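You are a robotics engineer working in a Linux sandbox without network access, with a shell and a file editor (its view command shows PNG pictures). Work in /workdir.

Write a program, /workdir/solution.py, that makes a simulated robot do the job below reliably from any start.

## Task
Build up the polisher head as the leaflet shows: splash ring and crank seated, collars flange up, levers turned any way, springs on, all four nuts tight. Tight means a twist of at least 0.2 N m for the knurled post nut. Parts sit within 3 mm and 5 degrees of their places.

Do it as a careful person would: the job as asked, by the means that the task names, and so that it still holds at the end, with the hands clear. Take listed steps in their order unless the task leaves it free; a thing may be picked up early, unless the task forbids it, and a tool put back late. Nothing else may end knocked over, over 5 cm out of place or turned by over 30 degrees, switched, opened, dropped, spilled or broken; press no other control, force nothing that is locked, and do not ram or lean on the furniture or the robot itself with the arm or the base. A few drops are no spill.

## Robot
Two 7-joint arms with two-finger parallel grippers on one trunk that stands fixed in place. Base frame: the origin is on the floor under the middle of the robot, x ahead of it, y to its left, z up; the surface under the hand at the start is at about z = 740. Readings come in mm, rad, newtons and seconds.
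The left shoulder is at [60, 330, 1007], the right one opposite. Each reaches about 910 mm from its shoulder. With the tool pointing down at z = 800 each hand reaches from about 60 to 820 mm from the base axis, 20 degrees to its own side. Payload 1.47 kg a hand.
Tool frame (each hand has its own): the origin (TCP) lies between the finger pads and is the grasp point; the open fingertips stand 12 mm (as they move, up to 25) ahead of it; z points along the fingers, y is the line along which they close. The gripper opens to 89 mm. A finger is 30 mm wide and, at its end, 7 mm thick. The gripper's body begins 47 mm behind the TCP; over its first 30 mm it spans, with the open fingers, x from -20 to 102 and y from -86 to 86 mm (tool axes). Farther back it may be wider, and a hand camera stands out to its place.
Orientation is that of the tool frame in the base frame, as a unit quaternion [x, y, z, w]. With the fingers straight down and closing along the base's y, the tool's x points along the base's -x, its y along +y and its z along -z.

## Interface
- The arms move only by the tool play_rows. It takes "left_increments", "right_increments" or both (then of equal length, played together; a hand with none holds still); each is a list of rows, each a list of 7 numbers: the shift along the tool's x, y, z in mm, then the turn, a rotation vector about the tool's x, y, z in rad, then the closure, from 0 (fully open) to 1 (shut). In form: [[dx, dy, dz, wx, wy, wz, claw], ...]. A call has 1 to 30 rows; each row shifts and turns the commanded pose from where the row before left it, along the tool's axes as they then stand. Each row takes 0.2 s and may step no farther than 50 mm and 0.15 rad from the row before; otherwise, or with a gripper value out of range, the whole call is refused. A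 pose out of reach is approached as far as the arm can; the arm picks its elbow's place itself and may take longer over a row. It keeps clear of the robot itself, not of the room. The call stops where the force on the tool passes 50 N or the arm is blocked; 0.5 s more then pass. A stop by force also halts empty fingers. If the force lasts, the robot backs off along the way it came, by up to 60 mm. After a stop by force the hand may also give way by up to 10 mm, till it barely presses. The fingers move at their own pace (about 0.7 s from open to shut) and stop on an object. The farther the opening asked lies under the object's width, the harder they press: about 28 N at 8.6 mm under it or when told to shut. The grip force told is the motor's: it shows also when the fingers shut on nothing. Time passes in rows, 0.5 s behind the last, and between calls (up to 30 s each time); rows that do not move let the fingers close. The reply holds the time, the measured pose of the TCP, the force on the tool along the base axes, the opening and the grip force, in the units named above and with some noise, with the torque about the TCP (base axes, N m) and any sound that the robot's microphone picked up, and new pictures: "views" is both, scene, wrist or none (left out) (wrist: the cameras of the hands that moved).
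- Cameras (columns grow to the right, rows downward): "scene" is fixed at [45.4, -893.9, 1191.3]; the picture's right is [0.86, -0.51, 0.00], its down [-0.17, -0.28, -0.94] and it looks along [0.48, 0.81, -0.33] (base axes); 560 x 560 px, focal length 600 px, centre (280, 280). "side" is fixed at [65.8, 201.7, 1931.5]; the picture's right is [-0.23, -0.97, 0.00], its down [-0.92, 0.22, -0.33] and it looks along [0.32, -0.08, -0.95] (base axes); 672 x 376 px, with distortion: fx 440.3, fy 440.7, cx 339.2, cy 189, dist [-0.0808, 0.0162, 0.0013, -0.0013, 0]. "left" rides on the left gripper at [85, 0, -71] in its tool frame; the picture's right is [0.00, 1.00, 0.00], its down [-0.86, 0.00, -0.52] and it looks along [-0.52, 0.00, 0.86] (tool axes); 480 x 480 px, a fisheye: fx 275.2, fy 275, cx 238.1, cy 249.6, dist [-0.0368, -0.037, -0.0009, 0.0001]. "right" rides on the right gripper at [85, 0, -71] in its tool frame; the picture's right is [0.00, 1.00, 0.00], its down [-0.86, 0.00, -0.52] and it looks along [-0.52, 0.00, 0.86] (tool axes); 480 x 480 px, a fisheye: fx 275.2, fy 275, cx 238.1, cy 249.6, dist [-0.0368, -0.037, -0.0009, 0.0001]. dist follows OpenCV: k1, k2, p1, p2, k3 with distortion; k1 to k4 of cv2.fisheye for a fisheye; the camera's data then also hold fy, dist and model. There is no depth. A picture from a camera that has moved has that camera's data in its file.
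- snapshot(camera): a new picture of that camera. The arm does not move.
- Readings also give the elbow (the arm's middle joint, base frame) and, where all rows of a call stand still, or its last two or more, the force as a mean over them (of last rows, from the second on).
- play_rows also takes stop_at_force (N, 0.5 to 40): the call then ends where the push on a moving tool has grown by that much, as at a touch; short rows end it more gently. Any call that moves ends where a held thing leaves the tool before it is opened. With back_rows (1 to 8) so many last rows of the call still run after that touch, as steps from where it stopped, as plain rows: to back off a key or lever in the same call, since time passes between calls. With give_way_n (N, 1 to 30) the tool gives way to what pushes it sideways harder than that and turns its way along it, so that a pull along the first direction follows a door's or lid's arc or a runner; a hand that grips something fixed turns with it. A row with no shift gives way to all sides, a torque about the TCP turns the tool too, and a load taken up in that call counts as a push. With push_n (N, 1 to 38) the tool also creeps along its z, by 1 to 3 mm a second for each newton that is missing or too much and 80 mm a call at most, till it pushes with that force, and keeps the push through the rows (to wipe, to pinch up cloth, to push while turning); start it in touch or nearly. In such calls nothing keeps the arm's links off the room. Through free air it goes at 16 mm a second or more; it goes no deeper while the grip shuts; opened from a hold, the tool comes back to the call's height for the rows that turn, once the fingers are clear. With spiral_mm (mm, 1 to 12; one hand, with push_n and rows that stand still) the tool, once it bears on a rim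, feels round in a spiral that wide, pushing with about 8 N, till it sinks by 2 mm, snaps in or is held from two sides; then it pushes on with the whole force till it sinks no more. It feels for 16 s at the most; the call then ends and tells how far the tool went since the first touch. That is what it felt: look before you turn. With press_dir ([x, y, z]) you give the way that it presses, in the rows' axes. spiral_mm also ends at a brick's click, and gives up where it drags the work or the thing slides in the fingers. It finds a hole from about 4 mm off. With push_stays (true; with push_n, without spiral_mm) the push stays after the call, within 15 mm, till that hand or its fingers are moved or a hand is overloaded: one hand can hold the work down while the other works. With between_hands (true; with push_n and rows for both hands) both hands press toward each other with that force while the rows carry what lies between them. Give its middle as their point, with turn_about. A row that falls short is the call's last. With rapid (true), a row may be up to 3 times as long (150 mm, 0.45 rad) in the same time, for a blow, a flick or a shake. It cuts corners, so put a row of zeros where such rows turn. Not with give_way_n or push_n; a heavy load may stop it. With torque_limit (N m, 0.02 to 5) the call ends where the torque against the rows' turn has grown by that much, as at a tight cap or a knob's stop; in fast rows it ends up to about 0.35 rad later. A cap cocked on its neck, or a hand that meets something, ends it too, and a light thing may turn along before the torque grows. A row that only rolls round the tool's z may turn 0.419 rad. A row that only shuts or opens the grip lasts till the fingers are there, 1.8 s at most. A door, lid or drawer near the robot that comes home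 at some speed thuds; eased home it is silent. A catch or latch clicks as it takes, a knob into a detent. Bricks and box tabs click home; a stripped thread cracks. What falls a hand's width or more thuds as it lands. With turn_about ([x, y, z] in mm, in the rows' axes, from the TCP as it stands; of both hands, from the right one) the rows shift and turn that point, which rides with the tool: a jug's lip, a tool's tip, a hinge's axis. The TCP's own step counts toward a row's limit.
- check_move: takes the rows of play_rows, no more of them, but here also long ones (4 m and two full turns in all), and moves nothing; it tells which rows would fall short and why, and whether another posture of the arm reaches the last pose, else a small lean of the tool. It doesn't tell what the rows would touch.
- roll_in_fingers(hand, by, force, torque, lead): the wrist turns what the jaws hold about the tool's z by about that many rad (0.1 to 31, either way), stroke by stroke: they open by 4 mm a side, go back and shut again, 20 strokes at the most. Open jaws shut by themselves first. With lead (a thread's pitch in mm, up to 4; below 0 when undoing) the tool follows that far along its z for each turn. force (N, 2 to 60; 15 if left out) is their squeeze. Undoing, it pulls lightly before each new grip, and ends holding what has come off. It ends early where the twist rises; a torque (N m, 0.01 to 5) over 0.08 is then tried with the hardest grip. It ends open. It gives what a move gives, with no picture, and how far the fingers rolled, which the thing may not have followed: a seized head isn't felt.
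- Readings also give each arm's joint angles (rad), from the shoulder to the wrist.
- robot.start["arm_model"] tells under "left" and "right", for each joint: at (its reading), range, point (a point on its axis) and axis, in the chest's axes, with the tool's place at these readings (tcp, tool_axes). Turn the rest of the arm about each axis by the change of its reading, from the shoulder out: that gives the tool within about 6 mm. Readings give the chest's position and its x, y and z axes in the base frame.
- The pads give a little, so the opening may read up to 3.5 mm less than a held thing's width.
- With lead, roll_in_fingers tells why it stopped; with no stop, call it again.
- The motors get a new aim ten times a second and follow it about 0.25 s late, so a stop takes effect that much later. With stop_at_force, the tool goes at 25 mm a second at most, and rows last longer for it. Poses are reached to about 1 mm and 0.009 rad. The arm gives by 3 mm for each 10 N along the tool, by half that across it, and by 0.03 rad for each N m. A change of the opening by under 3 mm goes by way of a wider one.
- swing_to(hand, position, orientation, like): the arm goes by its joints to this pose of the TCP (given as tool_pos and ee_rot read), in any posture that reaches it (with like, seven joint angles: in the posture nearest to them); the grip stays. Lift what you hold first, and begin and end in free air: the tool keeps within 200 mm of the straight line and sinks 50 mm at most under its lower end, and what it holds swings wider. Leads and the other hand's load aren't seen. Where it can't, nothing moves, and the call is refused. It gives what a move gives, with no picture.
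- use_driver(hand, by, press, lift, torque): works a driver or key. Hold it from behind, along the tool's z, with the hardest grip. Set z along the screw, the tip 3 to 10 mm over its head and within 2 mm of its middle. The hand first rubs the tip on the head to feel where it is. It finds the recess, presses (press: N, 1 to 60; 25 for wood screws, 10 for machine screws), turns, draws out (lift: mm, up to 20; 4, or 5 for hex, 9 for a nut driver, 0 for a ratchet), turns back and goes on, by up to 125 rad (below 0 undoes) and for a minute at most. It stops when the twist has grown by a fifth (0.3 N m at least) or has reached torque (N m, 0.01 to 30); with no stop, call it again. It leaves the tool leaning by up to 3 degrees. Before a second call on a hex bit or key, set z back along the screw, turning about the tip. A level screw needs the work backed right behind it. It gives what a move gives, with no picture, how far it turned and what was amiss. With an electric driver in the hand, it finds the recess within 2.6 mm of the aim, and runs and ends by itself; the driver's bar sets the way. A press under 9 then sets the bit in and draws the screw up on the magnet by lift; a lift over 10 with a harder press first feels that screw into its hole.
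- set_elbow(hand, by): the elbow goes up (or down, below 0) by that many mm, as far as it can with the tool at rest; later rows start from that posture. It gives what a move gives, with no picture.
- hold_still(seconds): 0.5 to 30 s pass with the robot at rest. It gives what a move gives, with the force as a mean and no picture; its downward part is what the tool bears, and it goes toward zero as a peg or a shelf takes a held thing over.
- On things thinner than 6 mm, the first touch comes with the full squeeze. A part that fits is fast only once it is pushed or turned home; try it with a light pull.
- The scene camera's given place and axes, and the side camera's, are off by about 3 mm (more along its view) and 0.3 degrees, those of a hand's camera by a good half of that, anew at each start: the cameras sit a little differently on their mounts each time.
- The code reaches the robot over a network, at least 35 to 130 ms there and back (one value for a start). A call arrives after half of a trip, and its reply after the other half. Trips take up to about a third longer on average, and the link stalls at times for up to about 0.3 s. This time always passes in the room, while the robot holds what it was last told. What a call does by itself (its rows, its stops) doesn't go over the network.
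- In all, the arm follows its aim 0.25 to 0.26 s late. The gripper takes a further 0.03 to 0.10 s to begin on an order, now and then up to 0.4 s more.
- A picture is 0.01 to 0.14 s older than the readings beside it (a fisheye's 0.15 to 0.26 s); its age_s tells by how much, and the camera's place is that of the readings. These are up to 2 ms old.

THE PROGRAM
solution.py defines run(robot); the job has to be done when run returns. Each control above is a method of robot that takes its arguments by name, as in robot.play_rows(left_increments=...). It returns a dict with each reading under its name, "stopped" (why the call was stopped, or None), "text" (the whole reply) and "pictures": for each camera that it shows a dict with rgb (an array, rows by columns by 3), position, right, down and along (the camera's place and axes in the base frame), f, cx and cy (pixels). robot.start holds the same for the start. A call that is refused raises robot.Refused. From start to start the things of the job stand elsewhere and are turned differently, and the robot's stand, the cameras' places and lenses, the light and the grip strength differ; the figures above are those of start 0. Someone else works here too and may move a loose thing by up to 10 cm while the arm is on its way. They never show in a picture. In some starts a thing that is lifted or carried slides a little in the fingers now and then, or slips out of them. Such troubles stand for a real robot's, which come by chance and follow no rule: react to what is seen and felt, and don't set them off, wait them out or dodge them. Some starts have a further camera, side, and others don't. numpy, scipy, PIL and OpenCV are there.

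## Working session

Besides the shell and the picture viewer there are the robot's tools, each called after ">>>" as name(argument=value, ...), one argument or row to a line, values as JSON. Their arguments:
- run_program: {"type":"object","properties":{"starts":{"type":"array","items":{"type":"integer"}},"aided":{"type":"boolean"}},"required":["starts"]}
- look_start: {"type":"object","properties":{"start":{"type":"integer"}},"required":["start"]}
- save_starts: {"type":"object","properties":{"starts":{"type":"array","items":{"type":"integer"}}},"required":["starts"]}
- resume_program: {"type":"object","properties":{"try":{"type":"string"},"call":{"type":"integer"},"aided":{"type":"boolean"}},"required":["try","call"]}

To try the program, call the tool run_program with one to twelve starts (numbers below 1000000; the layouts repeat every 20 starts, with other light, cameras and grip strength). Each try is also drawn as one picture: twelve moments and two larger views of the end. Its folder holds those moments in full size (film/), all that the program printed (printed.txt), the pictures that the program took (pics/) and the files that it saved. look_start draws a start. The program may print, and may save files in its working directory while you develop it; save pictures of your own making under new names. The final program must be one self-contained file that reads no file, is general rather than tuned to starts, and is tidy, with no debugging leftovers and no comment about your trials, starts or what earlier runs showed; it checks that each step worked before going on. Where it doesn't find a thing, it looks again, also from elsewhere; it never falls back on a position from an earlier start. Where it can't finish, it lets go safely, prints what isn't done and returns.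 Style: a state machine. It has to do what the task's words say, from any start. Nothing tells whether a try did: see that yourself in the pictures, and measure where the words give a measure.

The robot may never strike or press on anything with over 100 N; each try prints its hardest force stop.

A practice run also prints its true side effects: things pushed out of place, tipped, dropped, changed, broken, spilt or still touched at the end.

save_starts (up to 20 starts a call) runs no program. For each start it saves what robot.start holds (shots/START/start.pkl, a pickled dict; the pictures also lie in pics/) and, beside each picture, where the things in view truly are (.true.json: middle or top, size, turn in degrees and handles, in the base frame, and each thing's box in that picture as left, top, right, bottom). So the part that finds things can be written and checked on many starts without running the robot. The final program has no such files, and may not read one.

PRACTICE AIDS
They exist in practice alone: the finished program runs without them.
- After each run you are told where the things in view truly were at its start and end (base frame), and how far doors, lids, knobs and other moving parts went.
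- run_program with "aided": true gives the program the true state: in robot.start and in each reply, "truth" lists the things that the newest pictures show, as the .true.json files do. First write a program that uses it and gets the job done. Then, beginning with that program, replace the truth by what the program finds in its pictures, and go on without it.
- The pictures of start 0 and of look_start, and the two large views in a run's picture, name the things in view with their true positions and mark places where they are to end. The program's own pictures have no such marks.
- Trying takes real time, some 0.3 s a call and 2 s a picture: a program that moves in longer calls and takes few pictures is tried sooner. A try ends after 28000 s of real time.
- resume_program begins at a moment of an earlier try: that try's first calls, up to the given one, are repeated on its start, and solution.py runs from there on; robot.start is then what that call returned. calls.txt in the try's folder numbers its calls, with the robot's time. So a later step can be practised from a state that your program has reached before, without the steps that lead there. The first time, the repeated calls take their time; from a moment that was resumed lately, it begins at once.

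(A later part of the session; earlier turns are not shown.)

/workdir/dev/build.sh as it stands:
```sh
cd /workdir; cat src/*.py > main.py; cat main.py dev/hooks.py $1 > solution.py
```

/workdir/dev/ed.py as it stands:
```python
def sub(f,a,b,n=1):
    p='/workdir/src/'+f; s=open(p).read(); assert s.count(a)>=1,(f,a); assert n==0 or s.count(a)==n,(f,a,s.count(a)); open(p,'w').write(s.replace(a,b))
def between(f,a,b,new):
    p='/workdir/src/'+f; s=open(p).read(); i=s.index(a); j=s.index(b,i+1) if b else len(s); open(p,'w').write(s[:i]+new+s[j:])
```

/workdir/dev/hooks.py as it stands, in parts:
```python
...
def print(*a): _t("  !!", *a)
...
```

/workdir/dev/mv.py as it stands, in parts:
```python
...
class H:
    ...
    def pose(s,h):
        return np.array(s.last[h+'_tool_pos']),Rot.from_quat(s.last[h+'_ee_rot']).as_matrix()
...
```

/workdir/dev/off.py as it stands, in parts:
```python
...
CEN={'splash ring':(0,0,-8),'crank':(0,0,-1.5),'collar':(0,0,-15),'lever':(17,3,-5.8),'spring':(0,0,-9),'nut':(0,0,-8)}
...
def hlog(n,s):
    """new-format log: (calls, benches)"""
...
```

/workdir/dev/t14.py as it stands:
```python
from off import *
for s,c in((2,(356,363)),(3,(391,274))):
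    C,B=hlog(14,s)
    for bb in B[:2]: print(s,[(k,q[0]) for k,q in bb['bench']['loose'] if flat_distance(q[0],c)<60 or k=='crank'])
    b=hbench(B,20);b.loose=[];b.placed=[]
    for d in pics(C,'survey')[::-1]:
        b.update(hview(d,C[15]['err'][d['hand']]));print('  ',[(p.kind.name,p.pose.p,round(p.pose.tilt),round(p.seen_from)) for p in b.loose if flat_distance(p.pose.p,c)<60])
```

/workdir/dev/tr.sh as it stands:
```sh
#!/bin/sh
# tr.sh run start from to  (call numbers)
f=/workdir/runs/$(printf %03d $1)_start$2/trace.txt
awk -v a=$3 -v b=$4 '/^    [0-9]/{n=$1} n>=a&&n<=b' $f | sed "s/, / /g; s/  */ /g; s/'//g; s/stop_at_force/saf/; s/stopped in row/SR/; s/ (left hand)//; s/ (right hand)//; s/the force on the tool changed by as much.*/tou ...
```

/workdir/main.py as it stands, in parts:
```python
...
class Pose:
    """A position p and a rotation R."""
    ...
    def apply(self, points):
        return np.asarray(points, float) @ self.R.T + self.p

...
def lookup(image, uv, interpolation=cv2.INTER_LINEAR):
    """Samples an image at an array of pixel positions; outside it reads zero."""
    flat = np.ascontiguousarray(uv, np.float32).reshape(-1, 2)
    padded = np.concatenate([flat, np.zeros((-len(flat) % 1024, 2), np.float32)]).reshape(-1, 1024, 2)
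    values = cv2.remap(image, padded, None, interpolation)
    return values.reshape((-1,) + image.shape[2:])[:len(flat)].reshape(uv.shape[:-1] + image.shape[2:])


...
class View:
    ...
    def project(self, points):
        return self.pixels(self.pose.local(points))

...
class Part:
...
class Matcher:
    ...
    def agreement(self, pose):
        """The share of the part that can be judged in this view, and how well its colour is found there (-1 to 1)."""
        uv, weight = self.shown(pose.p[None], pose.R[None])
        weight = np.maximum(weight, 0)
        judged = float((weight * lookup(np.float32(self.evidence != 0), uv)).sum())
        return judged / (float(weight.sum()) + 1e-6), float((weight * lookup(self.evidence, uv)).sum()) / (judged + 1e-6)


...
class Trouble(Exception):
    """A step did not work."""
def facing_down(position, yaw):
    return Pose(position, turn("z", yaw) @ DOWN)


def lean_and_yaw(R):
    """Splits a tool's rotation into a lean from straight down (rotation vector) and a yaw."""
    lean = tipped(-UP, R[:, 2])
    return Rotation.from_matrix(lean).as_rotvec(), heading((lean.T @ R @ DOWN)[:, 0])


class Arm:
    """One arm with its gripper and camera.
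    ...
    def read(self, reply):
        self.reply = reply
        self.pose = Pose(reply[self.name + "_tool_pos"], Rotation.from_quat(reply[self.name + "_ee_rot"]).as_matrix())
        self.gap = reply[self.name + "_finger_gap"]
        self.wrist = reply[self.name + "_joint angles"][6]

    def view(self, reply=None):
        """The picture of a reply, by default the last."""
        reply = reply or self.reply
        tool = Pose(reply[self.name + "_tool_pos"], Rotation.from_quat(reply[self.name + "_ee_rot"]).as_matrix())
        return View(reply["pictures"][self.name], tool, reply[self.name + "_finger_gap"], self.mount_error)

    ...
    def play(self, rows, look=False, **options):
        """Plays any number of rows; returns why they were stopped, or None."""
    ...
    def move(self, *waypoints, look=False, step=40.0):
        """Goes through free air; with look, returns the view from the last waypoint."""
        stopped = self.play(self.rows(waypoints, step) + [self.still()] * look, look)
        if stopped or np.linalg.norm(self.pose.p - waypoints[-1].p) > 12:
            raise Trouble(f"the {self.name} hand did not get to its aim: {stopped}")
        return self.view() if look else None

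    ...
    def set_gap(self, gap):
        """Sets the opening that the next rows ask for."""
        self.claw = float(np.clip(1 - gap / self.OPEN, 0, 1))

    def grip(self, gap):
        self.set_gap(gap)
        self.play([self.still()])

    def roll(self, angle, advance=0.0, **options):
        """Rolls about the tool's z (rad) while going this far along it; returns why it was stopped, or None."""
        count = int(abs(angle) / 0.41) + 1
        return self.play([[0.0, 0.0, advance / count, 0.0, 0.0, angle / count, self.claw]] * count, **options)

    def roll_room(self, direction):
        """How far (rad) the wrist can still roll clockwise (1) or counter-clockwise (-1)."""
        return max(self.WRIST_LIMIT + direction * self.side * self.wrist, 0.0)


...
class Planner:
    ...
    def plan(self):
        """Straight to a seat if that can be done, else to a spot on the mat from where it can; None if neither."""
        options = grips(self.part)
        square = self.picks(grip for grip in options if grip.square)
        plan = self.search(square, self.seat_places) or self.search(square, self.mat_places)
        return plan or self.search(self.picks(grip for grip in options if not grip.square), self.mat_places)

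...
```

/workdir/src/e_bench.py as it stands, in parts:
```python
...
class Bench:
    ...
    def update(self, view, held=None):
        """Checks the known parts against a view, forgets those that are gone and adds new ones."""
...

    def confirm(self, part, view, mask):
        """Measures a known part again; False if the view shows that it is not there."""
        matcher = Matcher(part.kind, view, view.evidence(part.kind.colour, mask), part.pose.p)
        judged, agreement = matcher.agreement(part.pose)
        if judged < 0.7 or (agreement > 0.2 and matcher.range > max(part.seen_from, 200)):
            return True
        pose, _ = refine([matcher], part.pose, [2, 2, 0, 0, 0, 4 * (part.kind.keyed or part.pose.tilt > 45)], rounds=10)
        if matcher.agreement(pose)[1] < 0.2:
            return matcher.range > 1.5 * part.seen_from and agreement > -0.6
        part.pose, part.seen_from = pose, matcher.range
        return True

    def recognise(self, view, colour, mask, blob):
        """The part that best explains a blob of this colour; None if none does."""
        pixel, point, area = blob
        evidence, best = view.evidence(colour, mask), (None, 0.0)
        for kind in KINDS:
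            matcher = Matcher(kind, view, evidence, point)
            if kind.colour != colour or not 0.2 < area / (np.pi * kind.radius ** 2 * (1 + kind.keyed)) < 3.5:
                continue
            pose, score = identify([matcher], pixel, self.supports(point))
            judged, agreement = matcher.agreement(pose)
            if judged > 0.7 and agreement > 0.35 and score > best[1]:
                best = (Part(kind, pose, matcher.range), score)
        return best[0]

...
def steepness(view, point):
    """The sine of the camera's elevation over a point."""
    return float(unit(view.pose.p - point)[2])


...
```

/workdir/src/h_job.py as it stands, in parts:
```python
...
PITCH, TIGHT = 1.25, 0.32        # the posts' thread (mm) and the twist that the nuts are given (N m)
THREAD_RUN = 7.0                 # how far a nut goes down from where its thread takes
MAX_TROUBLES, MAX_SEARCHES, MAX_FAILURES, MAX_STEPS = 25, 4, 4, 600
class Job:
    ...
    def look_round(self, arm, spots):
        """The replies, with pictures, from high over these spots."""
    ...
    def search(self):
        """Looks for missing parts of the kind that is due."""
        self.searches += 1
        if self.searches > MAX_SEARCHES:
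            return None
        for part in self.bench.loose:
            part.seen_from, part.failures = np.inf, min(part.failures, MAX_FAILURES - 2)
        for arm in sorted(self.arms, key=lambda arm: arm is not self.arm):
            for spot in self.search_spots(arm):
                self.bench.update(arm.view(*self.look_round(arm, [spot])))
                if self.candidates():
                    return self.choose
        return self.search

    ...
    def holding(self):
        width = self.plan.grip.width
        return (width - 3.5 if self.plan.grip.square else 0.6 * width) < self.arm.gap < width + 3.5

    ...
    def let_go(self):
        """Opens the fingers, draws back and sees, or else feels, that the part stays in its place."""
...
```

```bash
cd /workdir/dev; python - <<'E'
from ed import *
B='e_bench.py';H='h_job.py'
sub(B,"""            judged, agreement = matcher.agreement(pose)
            if judged > 0.7 and agreement > 0.35 and score > best[1]:
                best = (Part(kind, pose, matcher.range), score)
""","""            judged, agreement = matcher.agreement(pose)
            if agreement > 0.35 and score > best[1]:
                best = (Part(kind, pose, matcher.range) if judged > 0.7 else None, score)
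""")
sub(B,'''"""The part that best explains a blob of this colour; None if none does."""''','''"""The part that best explains a blob of this colour; None if none does or too little of it is in view."""''')
sub(B,"    def confirm(self",'''    def forget(self, view):
        """Drops what is known of the parts that this view shows well, so that they are judged anew."""
        self.loose = [part for part in self.loose if steepness(view, part.pose.p) < 0.7
                      or lookup(view.clear, view.project(part.points)).min() < 0.5]

    def confirm(self''')
sub(H,"""        for part in self.bench.loose:
            part.seen_from, part.failures = np.inf, min(part.failures, MAX_FAILURES - 2)
""","")
sub(H,"""                self.bench.update(arm.view(*self.look_round(arm, [spot])))
""","""                view = arm.view(*self.look_round(arm, [spot]))
                self.bench.forget(view)
                self.bench.update(view)
""")
E
sh build.sh; python t14.py | cut -c1-150 | sed -n '8p;16p'; ./tr.sh 14 18 225 279 | grep -v 'n1 \|n13 \[' | sed 's/{[^}]*}//' | cut -c1-110; ./tr.sh 14 18 345 393 | grep 'torque_l\|saf\|spiral' | sed 's/{[^}]*}//' | cut -c1-110
```

```text
   [('crank', array([355.38, 362.3 , 755.  ]), 0, 351)]
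   [('crank', array([391.97, 272.59, 755.  ]), 0, 357)]
 225 481s r n2 [416.6 -344.6 804.2] F [0.6 0.3 -1.0] Tz -0.04 g 39.2 j-0.4 
 226 484s r n8  [415.7 -344.6 768.1] F [-0.8 0.4 -0.3] Tz 0.01 g 39.2 j-0.8 
 228 486s r n4 [415.3 -345.2 789.5] F [0.2 -0.5 -1.0] Tz 0.02 g 26.7 j-0.5 
carry 486s nut [ 416.6 -344.8 756. ] tilt 0 yaw 0 f0.0
 229 491s r n21 [514.3 113.2 904.6] F [-0.3 -0.5 0.0] Tz 0.01 g 26.7 j-0.7 PIC 
 held [ 0.6 0. 12.1] d [0.6 0. 0.4] [0.2 0.3 0. ]
seat 491s nut [ 416.6 -344.8 756. ] tilt 0 yaw 0 f0.0
 230 492s r n2 [516.1 114.1 905.4] F [-0.7 -0.2 0.1] Tz 0.04 g 26.7 j-0.7 
 231 493s r n2 [515.7 113.1 905.3] F [0.1 0.2 -0.7] Tz 0.02 g 26.7 j-0.7 
 232 494s r n2 [514.7 113.3 904.8] F [-0.8 -0.3 -0.4] Tz -0.03 g 26.7 j-0.7 
 233 496s r n10  [515.7 113.7 888.6] F [-0.5 -0.6 0.5] Tz 0.0 g 26.7 j-0.8 SR 9: touch
run_down 496s nut [515.3 113.9 869. ] tilt 0 yaw 45 f0.0
 234 499s r n9  [516.1 114.6 888.1] F [5.8 3.8 -0.5] Tz 0.0 g 26.7 j2.4 
 237 504s r n2 [514.3 114.1 888.0] F [0.7 -0.2 -0.5] Tz 0.02 g 39.5 j-2.3 
 239 508s r n12  [515.4 112.3 887.3] F [-0.3 -2.5 3.2] Tz 0.01 g 26.8 j2.3 
 241 513s r n12 [514.8 113.7 885.2] F [-0.5 -0.8 -0.1] Tz 0.02 g 39.1 j-2.3 
 242 514s r n2 [514.9 114.4 887.3] F [0.3 0.5 -0.5] Tz 0.0 g 39.1 j-2.3 
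 244 518s r n12  [515.7 112.7 886.7] F [-0.2 -2.9 1.4] Tz -0.02 g 26.5 j2.3 
 246 522s r n12 [515.2 114.0 885.9] F [-0.7 -0.2 0.1] Tz 0.01 g 39.4 j-2.3 
 247 523s r n2 [515.3 114.1 885.9] F [0.6 1.0 0.6] Tz 0.02 g 39.4 j-2.3 
 249 527s r n12  [516.1 114.2 885.4] F [4.2 1.7 -0.1] Tz 0.04 g 26.2 j2.3 
 251 531s r n12 [515.0 113.8 884.9] F [0.2 0.8 -0.5] Tz 0.01 g 39.5 j-2.3 
 252 532s r n2 [515.7 113.9 885.9] F [-0.7 0.2 -0.1] Tz -0.01 g 39.5 j-2.3 
 254 536s r n12  [515.9 113.6 885.0] F [2.0 0.3 1.1] Tz -0.01 g 26.9 j2.3 
 256 540s r n12 [516.0 114.4 884.8] F [1.1 -0.2 0.0] Tz 0.01 g 39.9 j-2.3 
 257 541s r n2 [514.5 114.0 883.5] F [-0.4 0.0 0.6] Tz -0.01 g 39.9 j-2.3 
 259 545s r n12  [515.9 113.4 883.0] F [3.0 0.9 0.2] Tz -0.02 g 26.1 j2.3 
 261 549s r n12 [514.8 113.6 883.7] F [0.6 -0.3 -0.2] Tz -0.01 g 39.7 j-2.3 
 262 550s r n2 [514.6 113.8 882.3] F [0.6 0.6 0.3] Tz -0.02 g 39.7 j-2.3 
 264 554s r n12  [515.9 114.0 881.4] F [3.4 -0.4 0.0] Tz 0.02 g 26.2 j2.3 
 266 558s r n12 [515.1 114.5 881.4] F [0.5 -0.3 -0.1] Tz 0.0 g 39.6 j-2.3 
 267 559s r n2 [515.3 113.1 881.6] F [0.1 0.5 0.0] Tz -0.03 g 39.6 j-2.3 
 269 563s r n12  [515.9 113.5 881.6] F [-0.1 -1.2 2.7] Tz 0.06 g 27.0 j2.3 
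 271 567s r n12 [515.3 113.0 880.9] F [0.0 -0.4 -0.3] Tz 0.0 g 39.3 j-2.3 
 272 568s r n2 [515.6 113.5 881.6] F [-0.1 -0.3 -0.4] Tz -0.02 g 39.3 j-2.3 
 274 570s r n12  [515.8 113.7 881.5] F [0.3 -0.3 0.2] Tz 0.02 g 26.8 j-1.3 SR 4: the torque grew by the amount
tighten 571s nut [515.3 113.9 869. ] tilt 0 yaw 45 f0.0
 276 613s r n0  [515.8 113.8 881.3] F [0.0 0.4 -0.1] Tz 0.0 g 40.8 j0.8 
 277 672s r n0  [516.1 113.7 881.0] F [0.2 0.2 -0.1] Tz -0.01 g 40.2 j0.7 
 278 721s r n0  [515.9 113.7 880.6] F [0.1 -0.5 -0.3] Tz 0.01 g 40.4 j0.5 
 279 754s r n0  [516.8 111.5 879.6] F [0.4 0.6 -0.1] Tz 0.02 g 40.0 j2.3 
let_go 754s nut [515.3 113.9 869. ] tilt 0 yaw 45 f0.0
 350 894s l n10  [327.2 113.6 886.5] F [2.7 -1.2 -0.1] Tz -0.03 g 26.3 j-2.2 SR 8: touch
 351 894s l n1  [327.1 113.9 886.4] F [4.4 2.0 1.1] Tz 0.03 g 26.3 j-2.6 
 356 904s l n12  [327.9 114.0 885.4] F [-0.8 1.1 3.9] Tz -0.02 g 25.6 j-2.3 
 361 913s l n12  [327.7 113.9 884.6] F [1.7 1.0 4.8] Tz 0.07 g 27.0 j-2.3 
 366 923s l n13  [327.7 113.8 884.2] F [2.4 0.4 0.4] Tz -0.01 g 26.5 j-2.3 
 371 932s l n13  [328.2 113.8 882.8] F [2.1 0.3 1.9] Tz 0.01 g 26.0 j-2.3 
 376 942s l n13  [327.7 113.9 882.3] F [1.1 2.4 2.1] Tz 0.05 g 27.0 j-2.3 
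 381 951s l n13  [328.2 113.7 880.3] F [2.5 -0.5 1.8] Tz 0.0 g 26.3 j-2.3 
 386 960s l n13  [328.2 114.0 879.4] F [-0.1 3.5 0.3] Tz 0.04 g 26.7 j-2.3 
 391 969s l n13  [328.2 114.2 879.4] F [0.6 -1.2 -0.4] Tz -0.05 g 26.3 j-1.2 SR 11: the torque grew by the amo
```

```bash
cd /workdir/dev; cat > t15.py <<'E'
from off import *
import re
for s,ns in((18,(274,276,277,279,334,393,395)),(5,(291,340,341,449))):
    C,B=hlog(14,s)
    print(s,list(C[0]['reply'].keys()) if s==18 else '',set(round(d['reply'][d['hand']+'_finger_force']) for d in C if d['state']=='carry'))
    for d in C:
        if d['n'] in ns: print(d['n'],' | '.join(l for l in d['reply']['text'].split('\n') if not re.match(r'(left|right|chest|clock|truth)[_ :]',l))[:330])
    print([(d['n'],k,d['reply'][k]) for d in C for k in d['reply'] if 'sound' in k or 'heard' in k][:12])
E
python t15.py
```

```text
18 ['stopped', 'text', 'clock', 'left_tool_pos', 'left_ee_rot', 'left_wrist_force', 'left_wrist_torque', 'left_finger_gap', 'left_finger_force', 'left_joint angles', 'left_elbow', 'right_tool_pos', 'right_ee_rot', 'right_wrist_force', 'right_wrist_torque', 'right_finger_gap', 'right_finger_force', 'right_joint angles', 'right_elbow', "left joints allow a turn about the tool's z of", 'chest position', 'chest axes', 'truth', 'pictures'] {27, 28, 29}
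274 stopped in row 4 (right hand): the torque grew by the amount asked; the commanded pose is now the measured one
276 fingers rolled: 6.004 | strokes: 5
277 fingers rolled: 6.004 | strokes: 8
279 fingers rolled: 6.004 | strokes: 5
334 fingers rolled: 0.017 | strokes: 2 | stopped: the twist at the wrist rose to the torque asked for
393 fingers rolled: 6.004 | strokes: 8
395 fingers rolled: 3.84 | strokes: 4 | stopped: the twist at the wrist rose to the torque asked for
[]
5  {28}
291 fingers rolled: 0.035 | strokes: 2 | stopped: the twist at the wrist rose to the torque asked for
340 fingers rolled: 6.004 | strokes: 5
341 fingers rolled: 3.944 | strokes: 4 | stopped: the twist at the wrist rose to the torque asked for
449 fingers rolled: 6.004 | strokes: 7
[]
```

```bash
cd /workdir; cat > dev/x1.py <<'E'


def run(robot):
    import builtins
    a = Arm(robot, "right"); home = a.pose
    def show(t): builtins.print(t, "j7 %.2f" % a.wrist, "Tz", a.reply["right_wrist_torque"][2], "g", a.gap, a.reply["right_finger_force"], a.reply.get("fingers rolled"), a.reply.get("strokes"), (a.reply["stopped"] or "")[:50], a.reply["clock"])
    def centre(j):
        a.grip(40); a.roll(a.wrist - j if a.side == 1 else j - a.wrist); a.move(facing_down(home.p, lean_and_yaw(a.pose.R)[1]))
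    a.set_gap(40)
    a.grip(0)
    for i in range(3):
        a.play([[0, 0, 0, 0, 0, 0.03, 1.0]] * 3); show("own")
    for f, j in ((50, -1.3), (50, 0.5), (60, -2), (40, -1), (25, -1)):
        centre(j)
        a.read(robot.roll_in_fingers(hand="right", by=2.0, force=f, torque=0.32, lead=1.25)); show("roll %d" % f)
E
cat main.py dev/x1.py > solution.py
```

```text
(no output)
```

>>> resume_program(
  try="014_start18",
  call=275,
)

```text
start 18: the program ran to its end; ended at 615 s after 24 calls; force stops 0; side effects: none; picture: runs/015_start18/film.png
truly, at the start (base frame, mm): splash ring middle [558.0, 311.0, 748.0], turned 0.0 degrees; orbit crank middle [618.0, 472.0, 753.0], turned -154.0 degrees; post collar middle [245.0, 454.0, 755.0], turned 44.0 degrees; loose clamp lever middle [247.0, 36.0, 751.0], turned 69.0 degrees; pressure spring middle [506.0, -467.0, 749.0], turned 32.0 degrees; post collar middle [252.0, 167.0, 755.0], turned 45.0 degrees; loose clamp lever middle [494.0, -232.0, 764.0], turned -2.0 degrees; pressure spring middle [280.0, -390.0, 749.0], turned 80.0 degrees; post collar middle [412.0, 284.0, 755.0], turned 172.0 degrees; loose clamp lever middle [493.0, -301.0, 764.0], turned 2.0 degrees; pressure spring middle [580.0, -413.0, 749.0], turned 101.0 degrees; post collar middle [337.0, 386.0, 755.0], turned -37.0 degrees; loose clamp lever middle [374.0, -256.0, 751.0], turned 99.0 degrees; pressure spring middle [571.0, -170.0, 749.0], turned -111.0 degrees; knurled post nut middle [361.0, -138.0, 748.0], turned 29.0 degrees; knurled post nut middle [242.0, -238.0, 748.0], turned -119.0 degrees
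truly, at the end (base frame, mm): splash ring middle [422.0, 20.0, 794.0], turned -32.0 degrees; orbit crank middle [422.0, 20.0, 805.0], turned -91.0 degrees; post collar middle [245.0, 454.0, 755.0], turned 44.0 degrees; loose clamp lever middle [247.0, 36.0, 751.0], turned 69.0 degrees; pressure spring middle [506.0, -467.0, 749.0], turned 32.0 degrees; post collar middle [252.0, 167.0, 755.0], turned 45.0 degrees; loose clamp lever middle [551.0, -22.0, 775.0], turned -125.0 degrees; pressure spring middle [280.0, -390.0, 749.0], turned 80.0 degrees; post collar middle [412.0, 284.0, 755.0], turned 172.0 degrees; loose clamp lever middle [493.0, -301.0, 764.0], turned 2.0 degrees; pressure spring middle [580.0, -413.0, 749.0], turned 101.0 degrees; post collar middle [337.0, 386.0, 755.0], turned -37.0 degrees; loose clamp lever middle [500.0, 111.0, 798.0], turned 179.0 degrees; pressure spring middle [571.0, -170.0, 749.0], turned -111.0 degrees; knurled post nut middle [361.0, -138.0, 748.0], turned 29.0 degrees; knurled post nut middle [242.0, -238.0, 748.0], turned -119.0 degrees
own j7 2.43 Tz -0.03 g 0.0 22.6 None None  580.9
own j7 2.51 Tz 0.0 g 0.0 22.6 None None  582.0
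own j7 2.60 Tz 0.0 g 0.0 22.4 None None  583.2
roll 50 j7 -1.04 Tz 0.01 g 0.1 22.2 0.0 0 the jaws are shut, and hold nothing 590.5
roll 50 j7 0.40 Tz 0.0 g 0.0 22.5 0.0 0 the jaws are shut, and hold nothing 597.1
roll 60 j7 -1.83 Tz 0.02 g 0.0 22.9 0.0 0 the jaws are shut, and hold nothing 604.2
roll 40 j7 -1.04 Tz -0.02 g 0.0 23.0 0.0 0 the jaws are shut, and hold nothing 609.9
roll 25 j7 -1.00 Tz -0.01 g 0.3 23.0 0.0 0 the jaws are shut, and hold nothing 615.1
```

```bash
cd /workdir/dev
python - <<'E'
from ed import *
H='h_job.py'
between(H,"    def run_down(self):","    def let_go(",'''    def wind_back(self, height):
        """Turns the open hand back for a new stroke and centres it on the nut."""
        arm = self.arm
        arm.grip(self.plan.opening)
        arm.roll(-arm.roll_room(-1))
        arm.move(facing_down([*self.part.pose.p[:2], height], lean_and_yaw(arm.pose.R)[1]))

    def run_down(self):
        """Spins the nut down its thread with long strokes of the wrist."""
        arm, turned = self.arm, 0.0
        top, self.held = arm.pose.p[2], None
        while turned < 60:
            angle, before = max(arm.roll_room(1), 0.1), arm.wrist
            stopped = arm.roll(angle, angle * PITCH / (2 * np.pi) + (turned < 6), torque_limit=0.25)
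            turned += abs(arm.wrist - before) + 0.1
            self.wind_back(top - min(turned * PITCH / (2 * np.pi), THREAD_RUN))
            if stopped and turned > 25:
                break
            arm.grip(0)
            if not self.holding():
                raise Trouble("the nut did not stay on its post")
        return self.tighten

    def tighten(self):
        """Turns the nut with a hard grip until the wrist feels the twist."""
        arm, height = self.arm, self.arm.pose.p[2]
        for _ in range(4):
            arm.read(self.robot.roll_in_fingers(hand=arm.name, by=3, force=50, torque=TIGHT, lead=PITCH))
            if "torque asked" in (arm.reply["stopped"] or ""):
                return self.let_go
            self.wind_back(height)
        self.loose_nuts.append(self.part)
        return self.let_go

''')
E
sh build.sh; f() { ./tr.sh $@ | sed 's/{[^}]*}//; s/ F \[.*Tz [-0-9.]*//' | cut -c1-125; }; f 14 18 155 160;  echo; f 14 7 43 64 | grep -v '^ [0-9]' ; echo; f 14 15 133 143; echo; f 14 13 66 73|grep -v '^ 6[678]'; grep -A3 'left the tool' ../runs/014_start13/trace.txt | grep '^recover\|left the' | grep -v '!!' | sed 's/  */ /g' | cut -c1-70
```

```text
 155 356s r n1 [573.2 -167.7 769.4] g 20.6 j-0.1 
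 156 357s r n4 [572.6 -166.8 791.2] g 20.6 j-0.1 
carry 357s spring [ 571.5 -169.2 758. ] tilt 0 yaw 0 f0.0
 157 360s r n17 [522.2 80.6 912.6] g 20.6 j-0.2 PIC 
 !! carry: the right hand did not get to its aim: None
recover 360s spring [ 571.5 -169.2 758. ] tilt 0 yaw 0 f0.0
 158 362s r n3 [522.2 80.4 912.9] g 20.6 j-0.2 
 159 362s r n2 [522.2 79.3 917.4] g 20.6 j-0.2 
carry 362s spring [ 571.5 -169.2 758. ] tilt 0 yaw 0 f0.0
 160 366s r n13 [389.3 -215.2 815.3] g 20.6 j0.2 PIC 
 held [-2.2 0. 11.4] d [-2.2 0. 1.4] [-0.1 -0.1 0.3]
set_down 366s spring [ 571.5 -169.2 758. ] tilt 0 yaw 0 f0.0

carry 82s crank [452.2 372. 755. ] tilt 0 yaw -24 f0.0
 !! carry: the left hand did not get to its aim: SR 7: the held thing left the tool; the commanded pose is now the measured o
recover 84s crank [452.2 372. 755. ] tilt 0 yaw -24 f0.0
choose 90s 
approach 90s crank [452.6 370.5 755. ] tilt 0 yaw -33 f0.0
 plan left seat [421.5 -30.5 807. ] tilt 0 open 69.0 square True
grasp 93s crank [452. 370.6 755. ] tilt 0 yaw -30 f0.0
carry 99s crank [452. 370.6 755. ] tilt 0 yaw -30 f0.0
 held [ 0.6 0. 14. ] d [0.6 0. 1.4] [ 0. -0.3 -1.6]
seat 103s crank [452. 370.6 755. ] tilt 0 yaw -30 f0.0
let_go 107s crank [421.5 -30.5 807. ] tilt 0 yaw 0 f0.0
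 !! the crank is in place
choose 109s 
inspect 109s collar [ 353.6 -299.8 755.8] tilt 95 yaw 148 f0.0
approach 118s collar [ 351.4 -297.9 730.8] tilt 180 yaw 180 f0.0
 !! no way was found to pick up a collar
inspect 118s collar [ 351.4 -297.9 730.8] tilt 180 yaw 180 f1.0

 133 259s r n2 [481.3 -339.3 809.6] g 37.0 j0.9 
 134 261s r n6  [477.6 -333.8 782.4] g 37.0 j0.8 
 135 262s r n1 [477.4 -333.8 782.4] g 23.6 j0.8 
 136 263s r n4 [480.6 -338.4 804.2] g 23.6 j0.9 
carry 263s lever [ 475.8 -332.4 771.9] tilt 13 yaw -51 f0.0
 137 265s r n19 [486.5 -268.3 915.6] g 0.1 j1.3 PIC SR 8: the held thing left the tool; the commanded pose is now the measure
 !! carry: the right hand did not get to its aim: SR 8: the held thing left the tool; the commanded pose is now the measured 
recover 265s lever [ 475.8 -332.4 771.9] tilt 13 yaw -51 f0.0
 138 267s r n3 [486.3 -273.1 915.6] g 0.1 j1.3 
 139 268s r n2 [486.7 -273.2 928.9] g 0.1 j1.3 
 140 269s r n4 [487.1 -272.5 960.7] g 89.1 j1.5 PIC 
choose 269s 
inspect 269s lever [ 417.3 -295.5 745.4] tilt 180 yaw -62 f0.0
 141 271s r n4 [481.7 -305.9 904.8] g 89.1 j1.6 PIC 
 142 272s r n5 [362.9 -310.6 904.1] g 89.1 j1.8 PIC 
approach 272s lever [ 415.6 -295.2 741.8] tilt 176 yaw -59 f0.0
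 !! no way was found to pick up a lever
inspect 272s lever [ 415.6 -295.2 741.8] tilt 176 yaw -59 f1.0
 143 276s r n3 [362.2 -310.8 905.8] g 89.1 j1.7 PIC 

 69 150s l n4 [255.1 36.0 804.2] g 31.9 j-1.6 
carry 150s collar [255.1 36.7 770. ] tilt 0 yaw 0 f0.0
 70 152s l n12 [258.3 35.8 940.2] g 0.2 j-1.4 PIC SR 7: the held thing left the tool; the commanded pose is now the measured
 !! carry: the left hand did not get to its aim: SR 7: the held thing left the tool; the commanded pose is now the measured o
recover 152s collar [255.1 36.7 770. ] tilt 0 yaw 0 f0.0
 71 153s l n3 [258.0 35.7 940.0] g 0.2 j-1.4 
 72 154s l n2 [258.0 35.7 940.0] g 0.2 j-1.4 
 73 155s l n3 [258.2 35.4 960.6] g 89.1 j-1.4 PIC 
choose 155s 
approach 155s collar [256.2 37.9 770. ] tilt 0 yaw 0 f0.0
 70 152s l n12 [258.3, 35.8, 940.2] F [-0.8, 0.9, 0.8] Tz -0.01 g 0.2 
recover 152s collar [255.1 36.7 770. ] tilt 0 yaw 0 f0.0
 180 334s r n8 [320.4, -250.5, 826.3] F [-0.7, -1.3, 0.4] Tz -0.02 g 0
recover 334s lever [ 313.8 -249.5 759.9] tilt 13 yaw -1 f0.5
 229 378s r n8 [305.8, -250.2, 791.6] F [-0.4, 0.1, -0.6] Tz -0.01 g 0
recover 378s lever [ 298. -249.5 759.9] tilt 13 yaw -2 f0.5
 326 471s r n8 [289.2, -251.7, 839.3] F [0.5, -0.2, 0.7] Tz 0.01 g 0.4
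recover 471s lever [ 285. -248.9 759.9] tilt 13 yaw -1 f1.5
```

```bash
cd /workdir/dev; cat > t16.py <<'E'
from off import *
C,B=hlog(14,18);print([l for l in C[156]['reply']['text'].split('\n') if 'row' in l or 'limit' in l or 'short' in l or 'allow' in l],C[156]['reply']['right_joint angles'])
C,B=hlog(14,13);last=None
for d in C:
    if 160<d['n']<335 and d['reply'].get('truth') and d['reply']['pictures']:
        T=[(t['centre'],t['yaw'],t['tilt']) for t in d['reply']['truth'] if 'lever' in t['name'] and t['centre'][0]<400 and t['centre'][1]<-200]
        print(d['n'],d['state'],*T,'gap',d['reply'][d['hand']+'_finger_gap'],'| est',d['part'] and (np.round(Pose(*d['part']).apply(CEN['lever'])),round(Pose(*d['part']).yaw),round(Pose(*d['part']).tilt)))
E
python t16.py | sed 's/, / /g; s/array//; s/\.0//g; s/  */ /g' | cut -c1-200 | head -32;  ./tr.sh 14 13 160 232 | grep 'plan\|!!' | cut -c1-90
```

```text
['right hand out of reach approached as far as the arm can: row 13 (row 13: joint 1 at its end (1 is at the shoulder); short by 36 mm and 052 rad)' "right joints allow a turn about the tool's z of: [3
161 inspect ([329 -247 751] 0 13) gap 88.7 | est (([ 329. -248. 750.]) 1 13)
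162 inspect ([329 -247 751] 0 13) gap 88.7 | est (([ 329. -248. 750.]) 1 13)
175 approach ([329 -247 751] 0 13) gap 36.8 | est (([ 330. -247. 750.]) 0 13)
180 carry ([331 -247 751] -2 13) gap 0 | est (([ 329. -247. 750.]) -1 13)
185 recover ([331 -247 751] -2 13) gap 88.7 | est (([ 329. -247. 750.]) -1 13)
186 inspect ([331 -247 751] -2 13) gap 88.7 | est (([ 333. -246. 750.]) -2 13)
187 inspect ([331 -247 751] -2 13) gap 88.7 | est (([ 333. -246. 750.]) -2 13)
200 approach ([331 -247 751] -2 13) gap 36.8 | est (([ 332. -246. 750.]) -2 13)
205 carry ([313 -248 796] 1 9) gap 22.5 | est (([ 331. -246. 750.]) -3 13)
210 inspect ([314 -247 751] -2 13) gap 88.9 | est (([ 314. -248. 750.]) 1 13)
211 inspect ([314 -247 751] -2 13) gap 88.9 | est (([ 314. -248. 750.]) 1 13)
224 approach ([314 -247 751] -2 13) gap 37 | est (([ 315. -247. 750.]) -2 13)
229 carry ([314 -247 751] -3 13) gap 0.2 | est (([ 313. -247. 750.]) -2 13)
234 recover ([314 -247 751] -3 13) gap 88.7 | est (([ 313. -247. 750.]) -2 13)
235 inspect ([314 -247 751] -3 13) gap 88.7 | est (([ 315. -247. 750.]) -3 13)
236 inspect ([314 -247 751] -3 13) gap 88.7 | est (([ 315. -247. 750.]) -3 13)
249 approach ([314 -247 751] -3 13) gap 37.2 | est (([ 315. -246. 750.]) -3 13)
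254 carry ([299 -250 797] 1 6) gap 22.3 | est (([ 314. -246. 750.]) -4 13)
259 inspect ([299 -248 751] -3 13) gap 88.4 | est (([ 299. -249. 750.]) 1 13)
260 inspect ([299 -248 751] -3 13) gap 88.4 | est (([ 299. -249. 750.]) 1 13)
273 approach ([299 -248 751] -3 13) gap 37.1 | est (([ 301. -248. 750.]) -3 13)
278 carry ([299 -249 797] 1 5) gap 22.5 | est (([ 300. -248. 750.]) -4 13)
283 inspect ([299 -248 751] -4 13) gap 88.4 | est (([ 299. -249. 750.]) 1 13)
284 inspect ([299 -248 751] -4 13) gap 88.4 | est (([ 299. -249. 750.]) 1 13)
297 approach ([299 -248 751] -4 13) gap 37 | est (([ 301. -248. 750.]) -4 13)
302 carry ([299 -249 797] 1 7) gap 22.4 | est (([ 299. -247. 750.]) -4 13)
307 inspect ([300 -247 751] -1 13) gap 88.8 | est (([ 301. -248. 750.]) 1 13)
308 inspect ([300 -247 751] -1 13) gap 88.8 | est (([ 301. -248. 750.]) 1 13)
321 approach ([300 -247 751] -1 13) gap 36.9 | est (([ 302. -246. 750.]) 0 13)
326 carry ([284 -264 749] -18 176) gap 0.4 | est (([ 300. -246. 750.]) -1 13)
331 recover ([284 -264 749] -18 176) gap 88.5 | est (([ 300. -246. 750.]) -1 13)
 plan right MAT [ 298.8 -252.7 759.9] tilt 13 open 37.0 square True
 !! carry: the right hand did not get to its aim: SR 3: the held thing left the tool; the 
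 plan right MAT [ 298.8 -252.7 759.9] tilt 13 open 37.0 square True
 plan right MAT [ 284. -252.7 759.9] tilt 13 open 37.0 square True
 !! carry: the right hand did not get to its aim: SR 1: the held thing left the tool; the 
```

```bash
cd /workdir; ls; ls src dev; wc -l src/*.py; ls runs 2>/dev/null | tail -20; df -h . | tail -1; nproc
```

```text
dev
main.py
pics
runs
shots
solution.py
src
start0
view
dev:
__pycache__
ba.py
build.sh
cam.py
e0.pkl
ed.py
hooks.py
ld.py
mv.py
off.py
pl.py
sum.sh
t1.py
t10.py
t11.py
t12.py
t13.py
t14.py
t15.py
t16.py
t2.py
t3.py
t4.py
t5.py
t6.py
t7.py
t8.py
t9.py
tr.sh
x1.py

src:
a_base.py
b_view.py
c_fixtures.py
d_parts.py
e_bench.py
f_arm.py
g_plan.py
h_job.py
  141 src/a_base.py
  163 src/b_view.py
  119 src/c_fixtures.py
  323 src/d_parts.py
  194 src/e_bench.py
  172 src/f_arm.py
  201 src/g_plan.py
  424 src/h_job.py
 1737 total
010_start10
010_start13
010_start18
011_start0
012_start0
012_start1
012_start4
013_start0
013_start4
014_start10
014_start12
014_start13
014_start15
014_start18
014_start2
014_start3
014_start5
014_start6
014_start7
015_start18
/dev/vda        252G  2.2G   80G   3% /
2
```

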